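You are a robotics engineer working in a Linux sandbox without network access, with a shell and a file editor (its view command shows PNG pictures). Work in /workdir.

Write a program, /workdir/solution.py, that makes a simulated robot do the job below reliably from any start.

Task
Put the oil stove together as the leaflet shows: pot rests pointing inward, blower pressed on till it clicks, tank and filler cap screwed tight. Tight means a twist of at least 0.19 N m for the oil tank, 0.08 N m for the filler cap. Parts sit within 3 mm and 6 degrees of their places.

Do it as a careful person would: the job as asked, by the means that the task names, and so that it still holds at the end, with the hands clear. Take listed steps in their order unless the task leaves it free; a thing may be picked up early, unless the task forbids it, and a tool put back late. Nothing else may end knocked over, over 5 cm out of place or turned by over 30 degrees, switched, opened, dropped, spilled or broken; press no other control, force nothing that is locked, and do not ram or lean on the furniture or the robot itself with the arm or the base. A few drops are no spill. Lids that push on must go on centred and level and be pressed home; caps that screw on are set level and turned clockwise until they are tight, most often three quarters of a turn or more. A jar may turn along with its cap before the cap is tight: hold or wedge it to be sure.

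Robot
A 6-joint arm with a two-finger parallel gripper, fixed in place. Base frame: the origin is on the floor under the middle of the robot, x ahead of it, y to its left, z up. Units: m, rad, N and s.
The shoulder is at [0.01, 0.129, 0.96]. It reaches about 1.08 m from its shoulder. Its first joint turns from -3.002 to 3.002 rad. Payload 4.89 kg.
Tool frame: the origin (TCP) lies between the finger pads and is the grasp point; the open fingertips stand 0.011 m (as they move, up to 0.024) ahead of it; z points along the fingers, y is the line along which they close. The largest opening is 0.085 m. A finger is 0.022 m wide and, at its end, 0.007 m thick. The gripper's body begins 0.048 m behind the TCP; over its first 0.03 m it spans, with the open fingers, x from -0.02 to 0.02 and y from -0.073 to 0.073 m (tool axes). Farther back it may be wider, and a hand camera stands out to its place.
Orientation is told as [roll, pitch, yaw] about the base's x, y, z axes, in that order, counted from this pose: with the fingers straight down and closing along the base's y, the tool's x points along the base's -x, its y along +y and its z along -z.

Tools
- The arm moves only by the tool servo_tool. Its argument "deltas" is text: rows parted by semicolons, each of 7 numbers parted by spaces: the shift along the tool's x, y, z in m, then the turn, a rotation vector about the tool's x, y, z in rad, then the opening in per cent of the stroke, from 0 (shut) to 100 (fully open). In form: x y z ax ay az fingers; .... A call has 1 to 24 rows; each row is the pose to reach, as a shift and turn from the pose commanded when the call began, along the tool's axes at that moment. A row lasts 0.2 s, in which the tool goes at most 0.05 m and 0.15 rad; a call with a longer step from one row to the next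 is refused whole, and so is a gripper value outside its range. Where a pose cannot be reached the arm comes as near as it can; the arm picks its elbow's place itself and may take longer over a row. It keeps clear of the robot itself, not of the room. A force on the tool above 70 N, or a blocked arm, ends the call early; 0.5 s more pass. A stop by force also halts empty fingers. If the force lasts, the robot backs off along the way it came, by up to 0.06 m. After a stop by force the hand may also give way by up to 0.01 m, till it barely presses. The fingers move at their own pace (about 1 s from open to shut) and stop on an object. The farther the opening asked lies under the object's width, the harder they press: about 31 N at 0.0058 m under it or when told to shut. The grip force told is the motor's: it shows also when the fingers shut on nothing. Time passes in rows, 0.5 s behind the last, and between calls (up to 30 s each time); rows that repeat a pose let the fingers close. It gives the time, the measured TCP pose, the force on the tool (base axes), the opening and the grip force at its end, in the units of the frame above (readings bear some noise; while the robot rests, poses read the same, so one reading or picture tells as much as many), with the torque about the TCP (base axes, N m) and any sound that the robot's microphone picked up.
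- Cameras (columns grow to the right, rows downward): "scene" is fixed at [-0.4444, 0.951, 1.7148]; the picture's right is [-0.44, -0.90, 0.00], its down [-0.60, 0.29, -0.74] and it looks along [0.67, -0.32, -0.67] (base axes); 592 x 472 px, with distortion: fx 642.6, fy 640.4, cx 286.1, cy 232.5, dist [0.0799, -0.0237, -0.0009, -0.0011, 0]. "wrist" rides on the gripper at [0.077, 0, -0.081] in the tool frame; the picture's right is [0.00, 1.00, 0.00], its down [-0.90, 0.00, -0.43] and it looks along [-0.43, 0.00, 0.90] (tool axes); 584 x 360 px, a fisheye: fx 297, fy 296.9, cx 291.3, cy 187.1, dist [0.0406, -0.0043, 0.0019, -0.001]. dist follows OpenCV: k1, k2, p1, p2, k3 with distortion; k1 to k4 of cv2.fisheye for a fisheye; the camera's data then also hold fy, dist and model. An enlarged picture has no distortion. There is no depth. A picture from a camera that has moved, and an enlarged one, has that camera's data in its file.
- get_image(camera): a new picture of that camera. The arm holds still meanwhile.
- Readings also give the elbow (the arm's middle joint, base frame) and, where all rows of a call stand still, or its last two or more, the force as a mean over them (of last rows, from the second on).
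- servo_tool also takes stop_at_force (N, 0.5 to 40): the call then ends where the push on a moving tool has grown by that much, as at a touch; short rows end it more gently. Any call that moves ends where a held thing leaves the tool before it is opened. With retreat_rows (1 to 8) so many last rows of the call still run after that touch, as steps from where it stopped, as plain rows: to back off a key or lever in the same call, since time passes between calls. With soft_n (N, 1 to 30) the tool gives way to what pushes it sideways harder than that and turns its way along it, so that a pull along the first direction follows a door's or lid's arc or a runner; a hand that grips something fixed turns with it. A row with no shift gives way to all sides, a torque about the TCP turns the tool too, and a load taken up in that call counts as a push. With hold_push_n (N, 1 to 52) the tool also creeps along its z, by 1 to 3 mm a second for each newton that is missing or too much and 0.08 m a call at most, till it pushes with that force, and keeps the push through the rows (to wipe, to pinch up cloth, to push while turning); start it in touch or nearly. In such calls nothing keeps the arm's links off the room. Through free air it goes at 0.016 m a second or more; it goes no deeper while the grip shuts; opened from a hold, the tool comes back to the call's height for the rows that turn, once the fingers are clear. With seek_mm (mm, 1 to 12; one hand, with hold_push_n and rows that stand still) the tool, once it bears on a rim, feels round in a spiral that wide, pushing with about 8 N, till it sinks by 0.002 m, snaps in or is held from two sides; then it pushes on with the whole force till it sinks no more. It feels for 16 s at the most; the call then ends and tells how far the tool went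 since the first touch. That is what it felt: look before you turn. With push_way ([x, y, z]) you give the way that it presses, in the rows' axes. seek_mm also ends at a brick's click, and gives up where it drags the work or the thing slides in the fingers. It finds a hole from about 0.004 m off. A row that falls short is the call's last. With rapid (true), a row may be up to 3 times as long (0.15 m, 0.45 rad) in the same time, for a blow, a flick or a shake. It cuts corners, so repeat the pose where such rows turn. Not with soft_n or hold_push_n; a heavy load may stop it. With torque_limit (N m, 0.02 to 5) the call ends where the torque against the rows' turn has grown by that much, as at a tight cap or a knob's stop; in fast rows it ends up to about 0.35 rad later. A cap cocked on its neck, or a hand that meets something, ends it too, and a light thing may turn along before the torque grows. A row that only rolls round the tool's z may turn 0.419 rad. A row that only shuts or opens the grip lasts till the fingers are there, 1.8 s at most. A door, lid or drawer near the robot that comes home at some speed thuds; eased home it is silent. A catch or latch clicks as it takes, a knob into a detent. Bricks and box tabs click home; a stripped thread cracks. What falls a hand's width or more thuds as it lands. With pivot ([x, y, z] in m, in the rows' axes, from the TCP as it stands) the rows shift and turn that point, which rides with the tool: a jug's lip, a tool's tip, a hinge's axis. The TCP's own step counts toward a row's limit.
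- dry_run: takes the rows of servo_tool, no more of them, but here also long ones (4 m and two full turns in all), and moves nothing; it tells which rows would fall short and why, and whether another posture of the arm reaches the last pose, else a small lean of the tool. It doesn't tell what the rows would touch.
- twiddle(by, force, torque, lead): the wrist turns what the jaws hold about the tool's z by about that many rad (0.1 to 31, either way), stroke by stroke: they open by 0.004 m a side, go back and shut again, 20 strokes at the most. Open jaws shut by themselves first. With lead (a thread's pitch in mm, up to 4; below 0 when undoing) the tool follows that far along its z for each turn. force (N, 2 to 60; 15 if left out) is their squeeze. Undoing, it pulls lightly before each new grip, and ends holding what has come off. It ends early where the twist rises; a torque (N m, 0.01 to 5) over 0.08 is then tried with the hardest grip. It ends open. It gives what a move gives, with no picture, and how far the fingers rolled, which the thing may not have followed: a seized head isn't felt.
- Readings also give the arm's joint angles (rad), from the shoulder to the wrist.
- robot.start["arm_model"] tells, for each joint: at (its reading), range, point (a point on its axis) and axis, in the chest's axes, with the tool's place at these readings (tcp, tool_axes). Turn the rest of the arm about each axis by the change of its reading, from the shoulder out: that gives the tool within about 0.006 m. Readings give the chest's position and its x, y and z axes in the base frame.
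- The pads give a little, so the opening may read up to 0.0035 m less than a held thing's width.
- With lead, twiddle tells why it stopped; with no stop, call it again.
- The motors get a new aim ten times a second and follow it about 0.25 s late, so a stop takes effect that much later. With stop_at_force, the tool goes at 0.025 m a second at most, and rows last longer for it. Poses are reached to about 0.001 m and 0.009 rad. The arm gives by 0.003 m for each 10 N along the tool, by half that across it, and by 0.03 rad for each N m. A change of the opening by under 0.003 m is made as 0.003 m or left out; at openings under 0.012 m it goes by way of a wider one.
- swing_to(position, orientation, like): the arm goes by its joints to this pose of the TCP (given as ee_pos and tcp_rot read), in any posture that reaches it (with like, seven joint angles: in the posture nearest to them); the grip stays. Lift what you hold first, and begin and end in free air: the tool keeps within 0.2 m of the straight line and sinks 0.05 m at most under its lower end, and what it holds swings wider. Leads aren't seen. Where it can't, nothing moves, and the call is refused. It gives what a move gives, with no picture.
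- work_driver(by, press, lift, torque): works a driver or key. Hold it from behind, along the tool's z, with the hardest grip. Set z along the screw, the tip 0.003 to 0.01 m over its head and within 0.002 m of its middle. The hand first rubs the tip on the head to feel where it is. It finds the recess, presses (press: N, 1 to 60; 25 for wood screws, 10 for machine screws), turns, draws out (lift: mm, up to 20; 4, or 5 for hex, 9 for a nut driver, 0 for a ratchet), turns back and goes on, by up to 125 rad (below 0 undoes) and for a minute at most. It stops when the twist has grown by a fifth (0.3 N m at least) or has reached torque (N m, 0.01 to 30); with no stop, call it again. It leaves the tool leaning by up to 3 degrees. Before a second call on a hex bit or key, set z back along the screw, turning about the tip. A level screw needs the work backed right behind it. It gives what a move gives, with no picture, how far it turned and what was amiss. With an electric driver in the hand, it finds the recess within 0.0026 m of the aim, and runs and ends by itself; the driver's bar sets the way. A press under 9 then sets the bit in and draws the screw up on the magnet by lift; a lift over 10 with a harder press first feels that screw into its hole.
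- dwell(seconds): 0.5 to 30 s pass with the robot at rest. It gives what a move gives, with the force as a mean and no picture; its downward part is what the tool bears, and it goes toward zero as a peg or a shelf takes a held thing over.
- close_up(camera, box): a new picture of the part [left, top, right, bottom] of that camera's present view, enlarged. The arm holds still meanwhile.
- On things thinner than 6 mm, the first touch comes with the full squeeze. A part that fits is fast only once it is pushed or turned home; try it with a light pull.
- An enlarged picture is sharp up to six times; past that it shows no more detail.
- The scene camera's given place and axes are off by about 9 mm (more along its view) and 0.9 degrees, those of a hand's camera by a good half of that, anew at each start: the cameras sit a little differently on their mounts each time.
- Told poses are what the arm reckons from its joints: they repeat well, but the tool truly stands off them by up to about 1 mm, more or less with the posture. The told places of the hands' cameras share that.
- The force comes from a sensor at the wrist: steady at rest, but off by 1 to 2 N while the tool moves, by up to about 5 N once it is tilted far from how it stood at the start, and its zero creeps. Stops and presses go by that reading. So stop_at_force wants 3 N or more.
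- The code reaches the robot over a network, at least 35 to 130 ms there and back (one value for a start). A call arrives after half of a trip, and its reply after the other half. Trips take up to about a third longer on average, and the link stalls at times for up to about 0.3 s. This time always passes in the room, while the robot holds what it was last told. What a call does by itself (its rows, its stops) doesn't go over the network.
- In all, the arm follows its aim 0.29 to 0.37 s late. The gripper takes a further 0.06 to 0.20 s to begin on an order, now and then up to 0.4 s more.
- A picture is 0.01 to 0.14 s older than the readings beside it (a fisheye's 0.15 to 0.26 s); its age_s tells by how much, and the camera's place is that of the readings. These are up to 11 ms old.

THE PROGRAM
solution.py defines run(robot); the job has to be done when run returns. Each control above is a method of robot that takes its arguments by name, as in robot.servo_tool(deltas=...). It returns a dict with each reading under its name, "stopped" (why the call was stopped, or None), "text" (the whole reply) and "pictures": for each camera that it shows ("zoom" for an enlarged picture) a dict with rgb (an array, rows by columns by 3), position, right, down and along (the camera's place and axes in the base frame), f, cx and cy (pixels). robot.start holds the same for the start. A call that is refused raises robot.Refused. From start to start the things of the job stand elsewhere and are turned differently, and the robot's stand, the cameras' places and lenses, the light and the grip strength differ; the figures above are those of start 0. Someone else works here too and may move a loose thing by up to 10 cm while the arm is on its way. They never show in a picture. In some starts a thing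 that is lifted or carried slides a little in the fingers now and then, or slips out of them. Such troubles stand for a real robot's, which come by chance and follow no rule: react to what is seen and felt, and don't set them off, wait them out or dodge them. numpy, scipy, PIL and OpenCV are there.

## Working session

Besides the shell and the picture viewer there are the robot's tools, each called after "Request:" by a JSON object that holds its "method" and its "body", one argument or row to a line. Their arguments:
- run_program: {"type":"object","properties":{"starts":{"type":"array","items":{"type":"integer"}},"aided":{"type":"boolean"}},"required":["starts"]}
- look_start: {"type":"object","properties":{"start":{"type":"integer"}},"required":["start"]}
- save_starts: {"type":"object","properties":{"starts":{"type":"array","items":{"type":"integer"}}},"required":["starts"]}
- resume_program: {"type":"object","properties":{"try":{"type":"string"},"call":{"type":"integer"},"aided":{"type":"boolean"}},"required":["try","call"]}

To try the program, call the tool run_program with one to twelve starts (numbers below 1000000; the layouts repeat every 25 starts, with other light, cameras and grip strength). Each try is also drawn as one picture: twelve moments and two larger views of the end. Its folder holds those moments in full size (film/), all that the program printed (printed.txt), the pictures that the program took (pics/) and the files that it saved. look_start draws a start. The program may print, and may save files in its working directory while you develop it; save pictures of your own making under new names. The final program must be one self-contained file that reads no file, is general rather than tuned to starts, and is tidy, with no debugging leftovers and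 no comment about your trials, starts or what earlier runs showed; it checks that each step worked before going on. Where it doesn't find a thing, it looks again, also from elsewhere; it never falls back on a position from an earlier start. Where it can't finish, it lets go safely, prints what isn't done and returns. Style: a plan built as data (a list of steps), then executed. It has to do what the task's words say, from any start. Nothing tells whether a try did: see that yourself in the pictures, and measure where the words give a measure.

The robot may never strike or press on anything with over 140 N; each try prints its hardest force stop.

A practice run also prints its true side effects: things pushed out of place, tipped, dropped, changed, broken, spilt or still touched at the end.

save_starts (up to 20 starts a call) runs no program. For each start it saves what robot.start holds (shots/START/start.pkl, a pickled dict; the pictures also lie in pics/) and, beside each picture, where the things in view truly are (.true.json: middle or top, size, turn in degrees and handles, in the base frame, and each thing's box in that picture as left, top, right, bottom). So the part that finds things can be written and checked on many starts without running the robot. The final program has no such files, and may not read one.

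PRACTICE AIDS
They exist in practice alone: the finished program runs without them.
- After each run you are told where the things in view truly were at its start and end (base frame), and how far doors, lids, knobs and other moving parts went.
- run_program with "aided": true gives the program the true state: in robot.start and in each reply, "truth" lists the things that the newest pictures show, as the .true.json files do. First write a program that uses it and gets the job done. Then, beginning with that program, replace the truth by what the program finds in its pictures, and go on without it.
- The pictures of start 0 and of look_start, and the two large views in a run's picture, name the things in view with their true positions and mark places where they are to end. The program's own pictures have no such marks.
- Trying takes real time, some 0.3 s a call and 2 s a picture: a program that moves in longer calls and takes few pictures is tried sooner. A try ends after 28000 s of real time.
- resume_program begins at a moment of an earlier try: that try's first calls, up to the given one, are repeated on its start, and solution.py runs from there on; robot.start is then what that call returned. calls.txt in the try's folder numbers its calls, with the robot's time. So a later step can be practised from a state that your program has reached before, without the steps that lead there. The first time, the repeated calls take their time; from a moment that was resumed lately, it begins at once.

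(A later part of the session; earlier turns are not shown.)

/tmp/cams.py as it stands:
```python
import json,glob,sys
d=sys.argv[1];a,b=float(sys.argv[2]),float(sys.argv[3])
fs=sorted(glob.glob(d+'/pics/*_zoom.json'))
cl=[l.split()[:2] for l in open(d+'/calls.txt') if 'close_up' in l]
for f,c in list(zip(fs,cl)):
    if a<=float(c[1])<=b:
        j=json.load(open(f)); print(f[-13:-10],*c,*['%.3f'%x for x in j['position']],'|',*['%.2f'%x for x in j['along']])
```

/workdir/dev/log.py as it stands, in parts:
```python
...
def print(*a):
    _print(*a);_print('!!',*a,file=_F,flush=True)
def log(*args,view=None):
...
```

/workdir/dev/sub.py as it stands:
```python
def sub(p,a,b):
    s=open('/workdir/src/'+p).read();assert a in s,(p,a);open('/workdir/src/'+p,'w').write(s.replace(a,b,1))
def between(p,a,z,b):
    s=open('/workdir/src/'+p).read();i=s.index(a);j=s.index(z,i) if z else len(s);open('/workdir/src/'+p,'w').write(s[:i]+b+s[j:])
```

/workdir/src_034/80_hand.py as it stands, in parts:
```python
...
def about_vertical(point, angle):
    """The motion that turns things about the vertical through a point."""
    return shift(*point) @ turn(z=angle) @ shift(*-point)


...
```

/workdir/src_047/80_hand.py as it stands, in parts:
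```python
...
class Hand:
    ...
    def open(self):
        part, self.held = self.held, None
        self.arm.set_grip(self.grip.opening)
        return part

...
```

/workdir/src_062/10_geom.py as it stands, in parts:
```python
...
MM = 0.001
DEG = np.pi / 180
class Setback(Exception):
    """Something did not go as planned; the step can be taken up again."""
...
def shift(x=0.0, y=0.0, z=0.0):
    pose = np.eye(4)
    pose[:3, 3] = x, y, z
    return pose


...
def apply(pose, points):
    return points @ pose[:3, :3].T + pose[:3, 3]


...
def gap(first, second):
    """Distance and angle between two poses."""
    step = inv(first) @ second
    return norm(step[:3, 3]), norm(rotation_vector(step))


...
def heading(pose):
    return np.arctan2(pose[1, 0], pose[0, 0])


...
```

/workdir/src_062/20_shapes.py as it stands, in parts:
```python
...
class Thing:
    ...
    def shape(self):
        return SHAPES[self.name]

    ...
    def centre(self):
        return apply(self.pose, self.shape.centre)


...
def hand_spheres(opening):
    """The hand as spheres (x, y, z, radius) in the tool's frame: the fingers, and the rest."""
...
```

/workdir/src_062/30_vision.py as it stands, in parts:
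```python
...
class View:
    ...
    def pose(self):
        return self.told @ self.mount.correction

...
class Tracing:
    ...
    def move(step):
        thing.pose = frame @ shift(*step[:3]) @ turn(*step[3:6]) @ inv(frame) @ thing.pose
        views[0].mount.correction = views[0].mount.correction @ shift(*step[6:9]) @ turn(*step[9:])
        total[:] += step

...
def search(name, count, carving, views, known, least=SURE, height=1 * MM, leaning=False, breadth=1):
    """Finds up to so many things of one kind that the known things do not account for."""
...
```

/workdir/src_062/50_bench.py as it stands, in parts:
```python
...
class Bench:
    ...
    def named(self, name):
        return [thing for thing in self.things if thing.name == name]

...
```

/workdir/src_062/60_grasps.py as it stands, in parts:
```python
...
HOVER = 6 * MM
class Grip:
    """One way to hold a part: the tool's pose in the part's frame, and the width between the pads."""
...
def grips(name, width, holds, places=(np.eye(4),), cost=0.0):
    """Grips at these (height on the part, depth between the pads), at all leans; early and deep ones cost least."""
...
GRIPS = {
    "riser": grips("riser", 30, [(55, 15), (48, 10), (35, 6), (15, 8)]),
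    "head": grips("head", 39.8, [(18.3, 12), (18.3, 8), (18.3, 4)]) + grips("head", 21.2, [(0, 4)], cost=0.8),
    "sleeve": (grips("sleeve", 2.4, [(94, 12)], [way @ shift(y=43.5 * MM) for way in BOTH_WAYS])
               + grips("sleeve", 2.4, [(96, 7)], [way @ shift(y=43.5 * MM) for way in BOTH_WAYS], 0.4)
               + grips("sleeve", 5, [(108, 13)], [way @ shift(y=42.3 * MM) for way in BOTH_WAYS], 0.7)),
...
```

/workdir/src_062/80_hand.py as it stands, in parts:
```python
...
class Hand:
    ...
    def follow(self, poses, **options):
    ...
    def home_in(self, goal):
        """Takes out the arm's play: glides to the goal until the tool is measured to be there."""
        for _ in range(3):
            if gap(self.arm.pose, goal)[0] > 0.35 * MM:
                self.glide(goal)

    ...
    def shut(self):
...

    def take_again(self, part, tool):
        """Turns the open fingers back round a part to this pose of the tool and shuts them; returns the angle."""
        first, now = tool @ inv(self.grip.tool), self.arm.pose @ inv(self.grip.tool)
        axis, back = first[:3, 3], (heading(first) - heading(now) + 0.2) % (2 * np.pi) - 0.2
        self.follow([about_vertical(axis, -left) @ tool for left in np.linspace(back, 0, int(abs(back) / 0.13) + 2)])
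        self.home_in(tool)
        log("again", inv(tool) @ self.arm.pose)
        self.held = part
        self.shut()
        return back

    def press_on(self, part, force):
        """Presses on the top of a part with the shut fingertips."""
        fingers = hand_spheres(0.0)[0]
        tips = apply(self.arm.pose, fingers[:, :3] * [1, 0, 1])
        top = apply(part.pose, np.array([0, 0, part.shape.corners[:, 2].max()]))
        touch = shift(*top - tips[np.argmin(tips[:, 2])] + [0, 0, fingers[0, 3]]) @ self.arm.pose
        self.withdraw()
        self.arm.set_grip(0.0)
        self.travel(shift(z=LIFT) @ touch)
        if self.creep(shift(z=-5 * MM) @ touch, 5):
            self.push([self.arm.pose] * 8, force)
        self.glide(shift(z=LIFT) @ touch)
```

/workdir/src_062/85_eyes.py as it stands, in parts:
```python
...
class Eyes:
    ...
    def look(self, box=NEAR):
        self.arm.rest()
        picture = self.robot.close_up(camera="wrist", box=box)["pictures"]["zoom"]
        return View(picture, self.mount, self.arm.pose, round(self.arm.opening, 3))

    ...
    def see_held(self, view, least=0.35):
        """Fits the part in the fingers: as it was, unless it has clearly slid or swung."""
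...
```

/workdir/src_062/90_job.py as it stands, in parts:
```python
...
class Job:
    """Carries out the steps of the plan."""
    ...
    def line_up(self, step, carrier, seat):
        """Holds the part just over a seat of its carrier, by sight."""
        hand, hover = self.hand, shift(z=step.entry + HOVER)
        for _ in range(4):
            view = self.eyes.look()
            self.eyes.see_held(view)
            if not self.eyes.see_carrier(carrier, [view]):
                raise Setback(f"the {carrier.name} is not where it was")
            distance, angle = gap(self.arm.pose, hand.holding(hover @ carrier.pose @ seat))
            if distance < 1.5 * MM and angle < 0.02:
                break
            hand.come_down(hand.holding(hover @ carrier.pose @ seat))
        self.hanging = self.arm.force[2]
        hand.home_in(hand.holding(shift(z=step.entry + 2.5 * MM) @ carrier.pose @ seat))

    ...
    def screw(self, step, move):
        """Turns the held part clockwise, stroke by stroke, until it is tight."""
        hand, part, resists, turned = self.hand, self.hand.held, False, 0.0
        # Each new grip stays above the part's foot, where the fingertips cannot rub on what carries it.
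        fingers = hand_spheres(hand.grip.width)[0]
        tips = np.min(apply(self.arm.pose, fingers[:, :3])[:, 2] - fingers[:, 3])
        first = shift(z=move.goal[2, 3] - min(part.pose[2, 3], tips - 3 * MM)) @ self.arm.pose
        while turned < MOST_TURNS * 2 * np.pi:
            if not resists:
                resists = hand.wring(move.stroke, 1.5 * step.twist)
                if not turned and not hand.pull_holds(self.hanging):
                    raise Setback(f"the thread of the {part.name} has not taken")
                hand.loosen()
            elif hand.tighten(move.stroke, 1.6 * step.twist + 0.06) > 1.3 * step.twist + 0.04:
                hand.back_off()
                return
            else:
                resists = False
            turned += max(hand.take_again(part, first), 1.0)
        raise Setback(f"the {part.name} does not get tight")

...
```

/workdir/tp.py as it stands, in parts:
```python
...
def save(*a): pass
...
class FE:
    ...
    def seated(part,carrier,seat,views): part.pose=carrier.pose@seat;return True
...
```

```bash
cd /workdir; cat > /tmp/patch.py <<'E'
from sub import *
between('90_job.py',"        # Each new grip stays above the part's foot","        while turned",'''        seated = shift(z=move.goal[2, 3] - part.pose[2, 3]) @ part.pose
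        grip = hand.turning_grip(seated)
''')
sub('90_job.py','hand.take_again(part, first)','hand.take_again(part, seated, grip)')
between('80_hand.py','    def take_again(','    def press_on(','''    def turning_grip(self, seated):
        """The grip for new strokes on the held part, whose pose this will be when it is screwed home.

        The palm stays off the part's top and the fingertips above its foot, so that neither rubs.
        """
        fingers = hand_spheres(self.grip.width)[0]
        tips = np.min(apply(self.arm.pose, fingers[:, :3])[:, 2] - fingers[:, 3]) - seated[2, 3]
        rise = np.clip(tips + 3 * MM, 3 * MM, 2 * self.held.shape.centre[2] - 12 * MM) - tips
        return Grip(self.held.name, inv(seated) @ shift(z=rise) @ self.arm.pose, self.grip.width)

    def take_again(self, part, pose, grip):
        """Turns the open fingers back round a part and grips it as if it had this pose; returns the angle."""
        back = (heading(pose) - heading(self.arm.pose @ inv(self.grip.tool)) + 0.2) % (2 * np.pi) - 0.2
        self.follow([about_vertical(pose[:3, 3], -left) @ pose @ grip.tool
                     for left in np.linspace(back, 0, int(abs(back) / 0.13) + 2)])
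        self.home_in(pose @ grip.tool)
        log("again", inv(pose @ grip.tool) @ self.arm.pose, self.arm.force)
        self.held, self.grip = part, grip
        self.shut()
        return back

''')
E
PYTHONPATH=dev:$PYTHONPATH python /tmp/patch.py; grep -n "def screw" -A8 src/90_job.py; python /tmp/cams.py runs/066_start8802 560 1010
```

```text
168:    def screw(self, step, move):
169-        """Turns the held part clockwise, stroke by stroke, until it is tight."""
170-        hand, part, resists, turned = self.hand, self.hand.held, False, 0.0
171-        seated = shift(z=move.goal[2, 3] - part.pose[2, 3]) @ part.pose
172-        grip = hand.turning_grip(seated)
173-        while turned < MOST_TURNS * 2 * np.pi:
174-            if not resists:
175-                resists = hand.wring(move.stroke, 1.5 * step.twist)
176-                if not turned and not hand.pull_holds(self.hanging):
312 273 577.8 0.740 0.444 1.063 | 0.48 0.31 -0.82
316 276 582.2 0.884 0.319 1.026 | -0.13 0.73 -0.67
319 279 587.2 0.696 0.414 1.089 | 0.20 0.12 -0.97
322 282 591.8 0.685 0.625 1.027 | 0.61 -0.41 -0.68
326 286 609.0 0.857 0.476 0.948 | -0.11 0.41 -0.90
336 295 628.0 0.714 0.459 1.062 | 0.48 0.33 -0.81
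339 298 632.5 0.862 0.338 1.026 | -0.15 0.72 -0.67
342 301 637.3 0.685 0.436 1.089 | 0.18 0.14 -0.97
345 304 642.2 0.652 0.639 1.025 | 0.63 -0.40 -0.67
350 308 659.1 0.832 0.498 0.949 | -0.12 0.41 -0.91
359 317 678.2 0.687 0.474 1.063 | 0.46 0.35 -0.82
362 320 682.7 0.839 0.359 1.024 | -0.18 0.72 -0.67
365 323 687.7 0.667 0.458 1.089 | 0.19 0.14 -0.97
369 326 692.4 0.619 0.652 1.026 | 0.64 -0.37 -0.67
373 330 710.5 0.702 0.656 0.929 | 0.26 -0.35 -0.90
379 336 721.1 0.702 0.657 0.874 | 0.26 -0.35 -0.90
384 340 730.0 0.581 0.361 0.873 | 0.35 0.24 -0.90
391 347 742.5 0.581 0.360 0.928 | 0.35 0.25 -0.90
397 353 750.7 0.532 0.328 1.062 | 0.48 0.33 -0.81
400 356 755.2 0.682 0.207 1.026 | -0.16 0.72 -0.67
403 359 760.1 0.640 0.401 1.090 | 0.19 0.14 -0.97
406 362 764.8 0.472 0.508 1.024 | 0.62 -0.40 -0.67
411 366 776.6 0.519 0.317 0.873 | 0.68 0.47 -0.56
417 372 785.8 0.539 0.332 0.858 | 0.68 0.46 -0.58
422 377 801.8 0.709 0.351 0.977 | -0.28 0.50 -0.82
425 380 810.0 0.722 0.272 0.916 | -0.49 0.87 -0.09
430 384 823.5 0.579 0.353 0.933 | 0.10 0.06 -0.99
441 395 840.6 0.556 0.293 1.063 | 0.50 0.29 -0.82
444 398 845.1 0.694 0.162 1.025 | -0.10 0.74 -0.67
447 401 850.0 0.667 0.358 1.089 | 0.21 0.12 -0.97
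450 404 854.6 0.507 0.477 1.026 | 0.59 -0.44 -0.67
455 408 866.8 0.498 0.298 0.873 | 0.68 0.46 -0.57
461 414 876.1 0.515 0.312 0.857 | 0.68 0.46 -0.57
468 421 890.8 0.504 0.319 1.062 | 0.47 0.34 -0.81
471 424 895.2 0.654 0.202 1.026 | -0.17 0.72 -0.67
474 427 900.1 0.610 0.396 1.090 | 0.19 0.14 -0.97
477 430 904.8 0.440 0.498 1.025 | 0.63 -0.39 -0.67
483 435 928.1 0.526 0.402 0.926 | 0.56 -0.07 -0.82
489 441 937.2 0.561 0.399 0.931 | 0.56 -0.08 -0.82
493 445 950.5 0.567 0.514 0.999 | -0.66 0.49 -0.58
497 449 955.3 0.566 0.514 0.983 | -0.64 0.49 -0.58
506 457 969.9 0.581 0.502 0.982 | -0.65 0.49 -0.58
511 462 986.8 0.307 0.596 0.909 | -0.27 0.50 -0.82
517 468 996.7 0.283 0.651 0.899 | -0.27 0.50 -0.83
```

```bash
cd /workdir; sed -n 372,396p runs/066_start8802/calls.txt | awk '{printf "%s %s %s; ",$1,$2,$4}'; python - <<'E'
from PIL import Image
d='runs/066_start8802/pics/'
ims=[Image.open(d+f'{n}_zoom.png').convert('RGB') for n in (411,417,422,425,430,441)]
W=Image.new('RGB',(1260,840))
for i,im in enumerate(ims): W.paste(im.resize((420,420)),((i%3)*420,(i//3)*420))
W.save('v/c8802.png')
E
```

```text
372 785.8 close_up; 373 792.5 servo_tool; 374 798.0 servo_tool; 375 800.6 servo_tool; 376 801.7 dwell; 377 801.8 close_up; 378 808.6 servo_tool; 379 809.7 dwell; 380 810.0 close_up; 381 817.5 servo_tool; 382 822.3 servo_tool; 383 823.4 dwell; 384 823.5 close_up; 385 825.1 servo_tool; 386 826.5 servo_tool; 387 828.1 servo_tool; 388 829.5 servo_tool; 389 832.2 servo_tool; 390 833.4 servo_tool; 391 835.4 servo_tool; 392 837.2 servo_tool; 393 839.3 servo_tool; 394 840.5 dwell; 395 840.6 close_up; 396 843.8 servo_tool; 
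```

View /workdir/v/c8802.png

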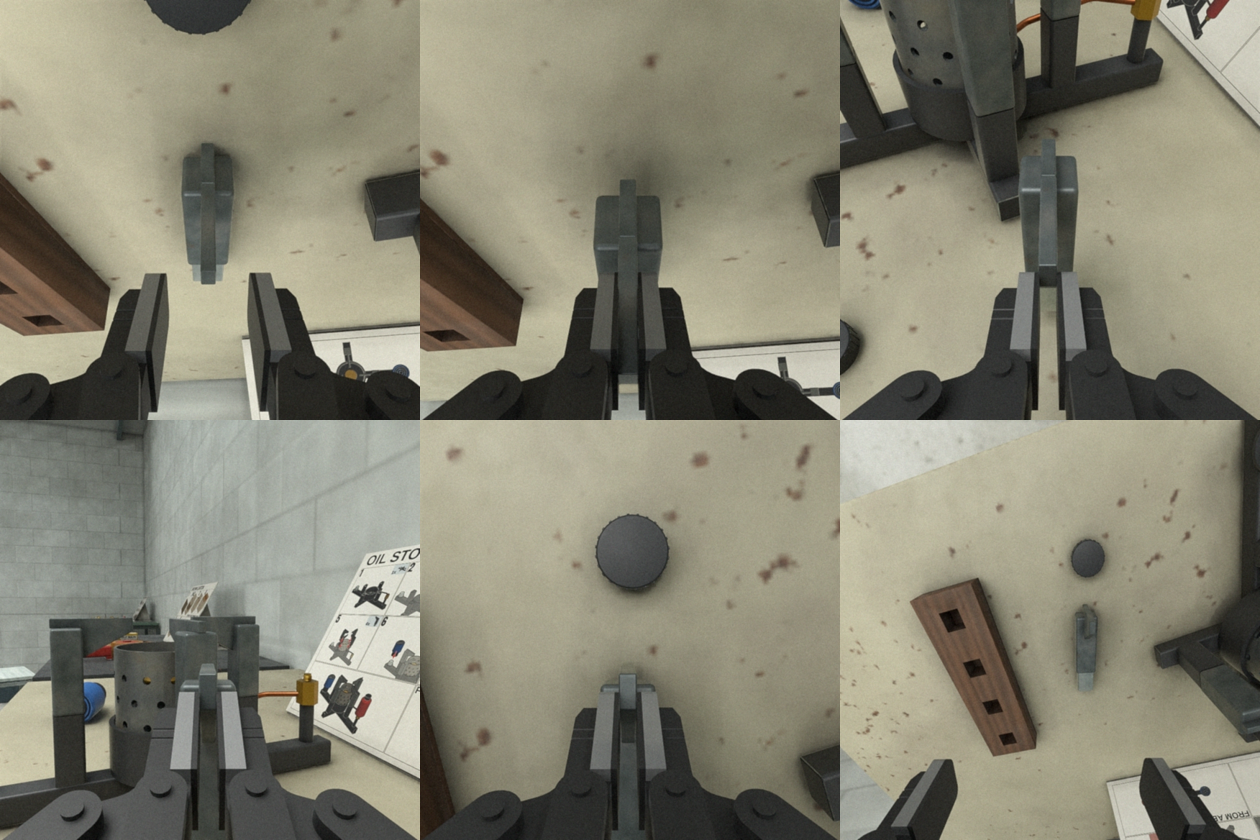

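```bash
cd /workdir; python - <<'E'
import glob,re,numpy as np
n=0
for f in sorted(glob.glob('runs/0[3-6]*/log.txt')):
    L=open(f).read().split('\n');step=''
    for i,l in enumerate(L[:-1]):
        if l.startswith('=='): step=l[3:16]
        if l.startswith('held') and L[i+1].startswith('carrier'):
            n+=1;m=re.search(r'<(.*) mm (.*) deg>',l);d=np.linalg.norm([float(x) for x in m[1].split()]);a=np.linalg.norm([float(x) for x in m[2].split()])
            if a>5 or d>9:
                nxt=next((x for x in L[i:] if x.startswith(('!!','=='))),'')
                print(f[5:-8],step,'%.0fmm %.0fdeg'%(d,a),'->',nxt[-50:] if nxt.startswith('!!') else 'ok')
print(n)
E
```

```text
034_start2 filler cap sc 5mm 7deg -> d onto the tank: the cap does not go onto its seat
034_start20 air riser ont 7mm 10deg -> stop); the commanded pose is now the measured one)
034_start20 air riser ont 21mm 10deg -> stop); the commanded pose is now the measured one)
034_start20 air riser ont 25mm 11deg -> stop); the commanded pose is now the measured one)
034_start9 flame sleeve  2mm 8deg -> !! RESULT flame sleeve True
044_start135 flame sleeve  13mm 1deg -> ok
060_start178 flame sleeve  5mm 9deg -> ok
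060_start180 burner head i 4mm 10deg -> ok
1449
```

```bash
cd /workdir; cat > /tmp/patch.py <<'E'
from sub import *
sub('90_job.py','''        hand, hover = self.hand, shift(z=step.entry + HOVER)
        for _ in range(4):
            view = self.eyes.look()
            self.eyes.see_held(view)
''','''        hand, grip, hover = self.hand, self.hand.grip, shift(z=step.entry + HOVER)
        for _ in range(4):
            view = self.eyes.look()
            self.eyes.see_held(view)
            if gap(grip.tool, hand.grip.tool)[1] > 15 * DEG:
                raise Setback(f"the {step.part} has swung in the fingers")
''')
E
PYTHONPATH=dev:$PYTHONPATH python /tmp/patch.py
cat > dev/x_grips.py <<'E'

_begin=Job.begin
def _b(self):
    r=_begin(self);x,y=self.bench.named('base')[0].pose[:2,3]
    low=grips("tank",56,[(56,18),(46,16),(46,8),(64,7),(28,7),(12,6)])
    pick=[(46,16)] if x>0.64 else [(64,7)]
    for g in low: g.cost+=3
    GRIPS['tank']=grips("tank",56,pick)+low;log('forced',pick)
    return r
Job.begin=_b
E
./mk.sh dev/log.py dev/x_grips.py
```

```text
(no output)
```

Request:
{"method": "run_program", "body": {
  "starts": [218,236,216,224]
}}

```text
start 218: the program ran to its end; ended at 920 s after 445 calls; force stops 0; side effects: none; picture: runs/070_start218/film.png
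truly, at the start (base frame, m): stove base middle [0.658, 0.487, 0.791], turned 46.0 degrees; air riser middle [0.347, 0.861, 0.775], turned 77.0 degrees; brass burner head middle [0.378, 0.65, 0.753], turned 128.0 degrees; flame sleeve middle [0.563, 0.752, 0.794], turned -10.0 degrees; pot rest middle [0.783, 0.391, 0.795], turned -147.0 degrees; pot rest middle [0.673, 0.239, 0.795], turned 90.0 degrees; pot rest middle [0.904, 0.208, 0.795], turned -128.0 degrees; pot rest middle [0.808, 0.238, 0.795], turned -110.0 degrees; battery blower middle [0.237, 0.794, 0.767], turned 33.0 degrees; oil tank middle [0.408, 0.534, 0.768], turned -67.0 degrees; filler cap middle [0.708, 0.303, 0.747], turned 131.0 degrees
truly, at the end (base frame, m): stove base middle [0.658, 0.487, 0.791], turned 46.0 degrees; air riser middle [0.658, 0.487, 0.807], turned 48.0 degrees; brass burner head middle [0.658, 0.487, 0.842], turned 101.0 degrees; flame sleeve middle [0.658, 0.487, 0.826], turned -41.0 degrees; pot rest middle [0.613, 0.531, 0.852], turned 136.0 degrees; pot rest middle [0.702, 0.444, 0.852], turned -44.0 degrees; pot rest middle [0.614, 0.443, 0.852], turned -134.0 degrees; pot rest middle [0.701, 0.532, 0.852], turned 46.0 degrees; battery blower middle [0.543, 0.369, 0.813], turned -164.0 degrees; oil tank middle [0.772, 0.606, 0.882], turned -89.0 degrees; filler cap middle [0.772, 0.606, 0.926], turned 39.0 degrees
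The stove is put together.

start 236: the program ran to its end; ended at 986 s after 453 calls; force stops 0; side effects: none; picture: runs/070_start236/film.png
truly, at the start (base frame, m): stove base middle [0.681, 0.567, 0.791], turned -44.0 degrees; air riser middle [0.437, 0.742, 0.775], turned -95.0 degrees; brass burner head middle [0.353, 0.744, 0.753], turned -122.0 degrees; flame sleeve middle [0.499, 0.81, 0.794], turned 123.0 degrees; pot rest middle [0.849, 0.17, 0.795], turned 97.0 degrees; pot rest middle [0.663, 0.331, 0.795], turned 6.0 degrees; pot rest middle [0.705, 0.273, 0.795], turned 56.0 degrees; pot rest middle [0.959, 0.562, 0.795], turned 65.0 degrees; battery blower middle [0.503, 0.501, 0.767], turned 142.0 degrees; oil tank middle [0.343, 0.628, 0.768], turned -144.0 degrees; filler cap middle [0.908, 0.259, 0.747], turned -95.0 degrees
truly, at the end (base frame, m): stove base middle [0.681, 0.567, 0.791], turned -44.0 degrees; air riser middle [0.681, 0.567, 0.807], turned -114.0 degrees; brass burner head middle [0.681, 0.567, 0.842], turned -143.0 degrees; flame sleeve middle [0.681, 0.568, 0.826], turned 59.0 degrees; pot rest middle [0.638, 0.523, 0.852], turned -134.0 degrees; pot rest middle [0.636, 0.61, 0.852], turned 136.0 degrees; pot rest middle [0.726, 0.525, 0.852], turned -44.0 degrees; pot rest middle [0.724, 0.613, 0.852], turned 47.0 degrees; battery blower middle [0.562, 0.682, 0.813], turned -149.0 degrees; oil tank middle [0.8, 0.453, 0.882], turned 4.0 degrees; filler cap middle [0.8, 0.453, 0.926], turned -106.0 degrees
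pot rest 3 into a socket, fin inward: the pot rest is not as it was
The stove is put together.

start 216: the program ran to its end; ended at 960 s after 453 calls; force stops 0; side effects: none; picture: runs/070_start216/film.png
truly, at the start (base frame, m): stove base middle [0.533, 0.471, 0.791], turned -45.0 degrees; air riser middle [0.139, 0.602, 0.775], turned 103.0 degrees; brass burner head middle [0.37, 0.398, 0.753], turned -69.0 degrees; flame sleeve middle [0.275, 0.784, 0.794], turned 152.0 degrees; pot rest middle [0.849, 0.174, 0.795], turned 168.0 degrees; pot rest middle [0.624, 0.115, 0.795], turned 7.0 degrees; pot rest middle [0.903, 0.405, 0.795], turned 104.0 degrees; pot rest middle [0.767, 0.467, 0.795], turned 169.0 degrees; battery blower middle [0.141, 0.737, 0.767], turned -1.0 degrees; oil tank middle [0.239, 0.565, 0.768], turned 26.0 degrees; filler cap middle [0.422, 0.338, 0.747], turned -159.0 degrees; pot rest block middle [0.747, 0.239, 0.758], turned 45.0 degrees
truly, at the end (base frame, m): stove base middle [0.533, 0.471, 0.791], turned -45.0 degrees; air riser middle [0.533, 0.471, 0.807], turned 53.0 degrees; brass burner head middle [0.533, 0.472, 0.842], turned -68.0 degrees; flame sleeve middle [0.533, 0.472, 0.826], turned 119.0 degrees; pot rest middle [0.489, 0.516, 0.852], turned 135.0 degrees; pot rest middle [0.577, 0.515, 0.852], turned 45.0 degrees; pot rest middle [0.577, 0.427, 0.852], turned -45.0 degrees; pot rest middle [0.489, 0.428, 0.852], turned -136.0 degrees; battery blower middle [0.417, 0.589, 0.813], turned -165.0 degrees; oil tank middle [0.648, 0.353, 0.882], turned -1.0 degrees; filler cap middle [0.648, 0.353, 0.926], turned 169.0 degrees
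The stove is put together.

start 224: the program ran to its end; ended at 895 s after 451 calls; force stops 0; side effects: none; picture: runs/070_start224/film.png
truly, at the start (base frame, m): stove base middle [0.603, 0.398, 0.791], turned 51.0 degrees; air riser middle [0.587, 0.628, 0.775], turned -51.0 degrees; brass burner head middle [0.389, 0.468, 0.753], turned -98.0 degrees; flame sleeve middle [0.399, 0.812, 0.794], turned -119.0 degrees; pot rest middle [0.634, 0.128, 0.795], turned -58.0 degrees; pot rest middle [0.722, 0.28, 0.795], turned -142.0 degrees; pot rest middle [0.832, 0.049, 0.795], turned 9.0 degrees; pot rest middle [0.69, 0.176, 0.795], turned -146.0 degrees; battery blower middle [0.235, 0.571, 0.767], turned 91.0 degrees; oil tank middle [0.309, 0.638, 0.768], turned 134.0 degrees; filler cap middle [0.819, 0.305, 0.747], turned -143.0 degrees
truly, at the end (base frame, m): stove base middle [0.603, 0.398, 0.791], turned 51.0 degrees; air riser middle [0.603, 0.398, 0.807], turned -67.0 degrees; brass burner head middle [0.603, 0.398, 0.842], turned -121.0 degrees; flame sleeve middle [0.603, 0.399, 0.826], turned -153.0 degrees; pot rest middle [0.651, 0.358, 0.852], turned -39.0 degrees; pot rest middle [0.563, 0.35, 0.852], turned -129.0 degrees; pot rest middle [0.642, 0.446, 0.852], turned 51.0 degrees; pot rest middle [0.555, 0.438, 0.852], turned 141.0 degrees; battery blower middle [0.498, 0.27, 0.813], turned -145.0 degrees; oil tank middle [0.707, 0.525, 0.882], turned -40.0 degrees; filler cap middle [0.707, 0.525, 0.926], turned -145.0 degrees
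The stove is put together.
```

```bash
cd /workdir; for s in 218 236 216 224; do echo == $s $(grep forced runs/070_start$s/log.txt); sed -n '/== oil tank/,/== inspect/p' runs/070_start$s/log.txt | grep -E "^(move True|wring|twist|again|seated (cap|tank)|!!)" | sed -E 's/^move True <[^>]*> (<[^>]*>).*/GRIP \1/; s/^wring (\S+) <\S+ \S+ (\S+) mm[^>]*> \[[^]]*\] \[[^]]*\] ?(stopped in row [0-9]+)?.*/w \1 \2 \3/; s/^again <[^>]*> /a/; s/ heard.*//; s/^seated (\w+) \[[^]]*\] <\S+ \S+ (\S+) mm.*/seat \1 \2/' | tr '\n' ';'; echo; done
```

```text
== 218 forced [(46, 16)]
GRIP <-0.7 0.0 57.3 mm 0.0 150.0 0.0 deg>;w 2.356 838.3 ;a[-0.4 -0.3 0.6];w 2.356 833.8 ;a[0.4 0.1 0.4];w 2.356 834.0 ;a[-0.3 -0.4 0.3];w 2.356 833.2 ;a[0.3 0.1 0.1];w 2.356 833.0 ;a[0.1 -0.4 0.4];w 2.356 833.7 ;a[0 0.1 0.3];w 2.356 833.4 ;a[-0.4 0.2 1.1];w 2.356 834.1 stopped in row 20;a[-0.3 -0.6 0.1];twist 0.4296;seat tank -0.1;GRIP <-6.5 0.0 26.7 mm 0.0 160.0 0.0 deg>;w 1.833 921.2 ;a[-0.1 0.5 -0.3];w 1.833 916.5 ;a[-0.6 -0.3 0];w 1.833 916.9 ;a[-0.3 -0.3 -0.3];w 1.833 917.0 ;a[-0.1 0 -0.1];w 1.833 917.4 ;a[-0.6 0.2 -0.3];w 1.833 917.1 stopped in row 3;a[0.1 0.2 0.6];twist 0.261;seat cap 0.7;
== 236 forced [(46, 16)]
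GRIP <0.0 0.0 49.5 mm 0.0 180.0 0.0 deg>;w 5.498 836.5 ;a[-0.5 -0.4 -0.6];w 5.498 833.1 ;a[-0.4 -0.2 -0.7];w 5.498 832.9 ;a[-0.2 -0.1 -0.8];w 5.498 833.8 stopped in row 19;a[-0.4 -0.5 -1.1];twist 0.4102;seat tank -0.6;GRIP <0.0 0.0 25.9 mm 0.0 180.0 0.0 deg>;w 5.498 918.6 ;a[-0.7 -0.7 -0.8];w 5.498 915.1 stopped in row 8;a[-0.9 -0.6 -0.7];twist 0.22;seat cap 0.6;
== 216 forced [(64, 7)]
GRIP <-6.2 0.0 38.8 mm 0.0 150.0 0.0 deg>;w 2.094 839.4 ;a[-0.1 2.4 0];w 2.094 832.5 ;a[-0.4 1.6 0.1];w 2.094 832.6 ;a[-0.4 2 -0.8];w 2.094 833.1 ;a[-0.3 1.9 -0.7];w 2.094 833.2 ;a[-0.3 1.8 -0.2];w 2.094 833.3 ;a[-0.4 2.4 -0.5];w 2.094 833.0 ;a[-0.1 1.9 -0.3];w 2.094 833.0 ;a[-0.2 1.9 -0.5];w 2.094 833.7 stopped in row 17;a[0.1 2 -0.6];twist 0.5651;seat tank 0.1;GRIP <0.0 0.0 25.9 mm 0.0 180.0 0.0 deg>;w 5.498 919.9 ;a[-0.1 0 0.6];w 5.498 917.4 stopped in row 9;a[-0.2 0.3 0.2];twist 0.1898;seat cap 0.5;
== 224 forced [(64, 7)]
GRIP <-6.2 0.0 74.8 mm 0.0 150.0 0.0 deg>;w 3.403 838.7 ;a[-0.1 0.4 -0.5];w 3.403 834.0 ;a[0.1 0.6 -0.3];w 3.403 833.2 ;a[0.2 0.7 0.1];w 3.403 834.0 stopped in row 24;a[0.4 0.7 0.4];twist 0.04351;a[0.2 0.3 0.2];w 3.403 833.8 ;a[0.1 1.1 -0.3];w 3.403 833.4 stopped in row 12;a[0 0.2 0.1];twist 0.3587;seat tank -0.3;GRIP <0.0 0.0 25.9 mm 0.0 180.0 0.0 deg>;w 5.498 919.8 ;a[-0.4 -0.3 0.7];w 5.498 916.0 stopped in row 8;a[-0.5 -0.7 1];twist 0.3804;seat cap 0.7;
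```

```bash
cd /workdir; python dev/final.py; diff final_062.py solution.py; cp solution.py final_071.py; rm -rf src_071; cp -r src src_071; awk 'length>120' solution.py | wc -l
```

```text
check 521     """Redness, blueness and brightness of each pixel, on a log scale."""
never used {'run', '__init__'}
undefined set()
2069 lines
1483,1489c1483,1499
<     def take_again(self, part, tool):
<         """Turns the open fingers back round a part to this pose of the tool and shuts them; returns the angle."""
<         first, now = tool @ inv(self.grip.tool), self.arm.pose @ inv(self.grip.tool)
<         axis, back = first[:3, 3], (heading(first) - heading(now) + 0.2) % (2 * np.pi) - 0.2
<         self.follow([about_vertical(axis, -left) @ tool for left in np.linspace(back, 0, int(abs(back) / 0.13) + 2)])
<         self.home_in(tool)
<         self.held = part
---
>     def turning_grip(self, seated):
>         """The grip for new strokes on the held part, whose pose this will be when it is screwed home.
> 
>         The palm stays off the part's top and the fingertips above its foot, so that neither rubs.
>         """
>         fingers = hand_spheres(self.grip.width)[0]
>         tips = np.min(apply(self.arm.pose, fingers[:, :3])[:, 2] - fingers[:, 3]) - seated[2, 3]
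>         rise = np.clip(tips + 3 * MM, 3 * MM, 2 * self.held.shape.centre[2] - 12 * MM) - tips
>         return Grip(self.held.name, inv(seated) @ shift(z=rise) @ self.arm.pose, self.grip.width)
> 
>     def take_again(self, part, pose, grip):
>         """Turns the open fingers back round a part and grips it as if it had this pose; returns the angle."""
>         back = (heading(pose) - heading(self.arm.pose @ inv(self.grip.tool)) + 0.2) % (2 * np.pi) - 0.2
>         self.follow([about_vertical(pose[:3, 3], -left) @ pose @ grip.tool
>                      for left in np.linspace(back, 0, int(abs(back) / 0.13) + 2)])
>         self.home_in(pose @ grip.tool)
>         self.held, self.grip = part, grip
1843c1853
<         hand, hover = self.hand, shift(z=step.entry + HOVER)
---
>         hand, grip, hover = self.hand, self.hand.grip, shift(z=step.entry + HOVER)
1846a1857,1858
>             if gap(grip.tool, hand.grip.tool)[1] > 15 * DEG:
>                 raise Setback(f"the {step.part} has swung in the fingers")
1900,1903c1912,1913
<         # Each new grip stays above the part's foot, where the fingertips cannot rub on what carries it.
<         fingers = hand_spheres(hand.grip.width)[0]
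<         tips = np.min(apply(self.arm.pose, fingers[:, :3])[:, 2] - fingers[:, 3])
<         first = shift(z=move.goal[2, 3] - min(part.pose[2, 3], tips - 3 * MM)) @ self.arm.pose
---
>         seated = shift(z=move.goal[2, 3] - part.pose[2, 3]) @ part.pose
>         grip = hand.turning_grip(seated)
1915c1925
<             turned += max(hand.take_again(part, first), 1.0)
---
>             turned += max(hand.take_again(part, seated, grip), 1.0)
0
```

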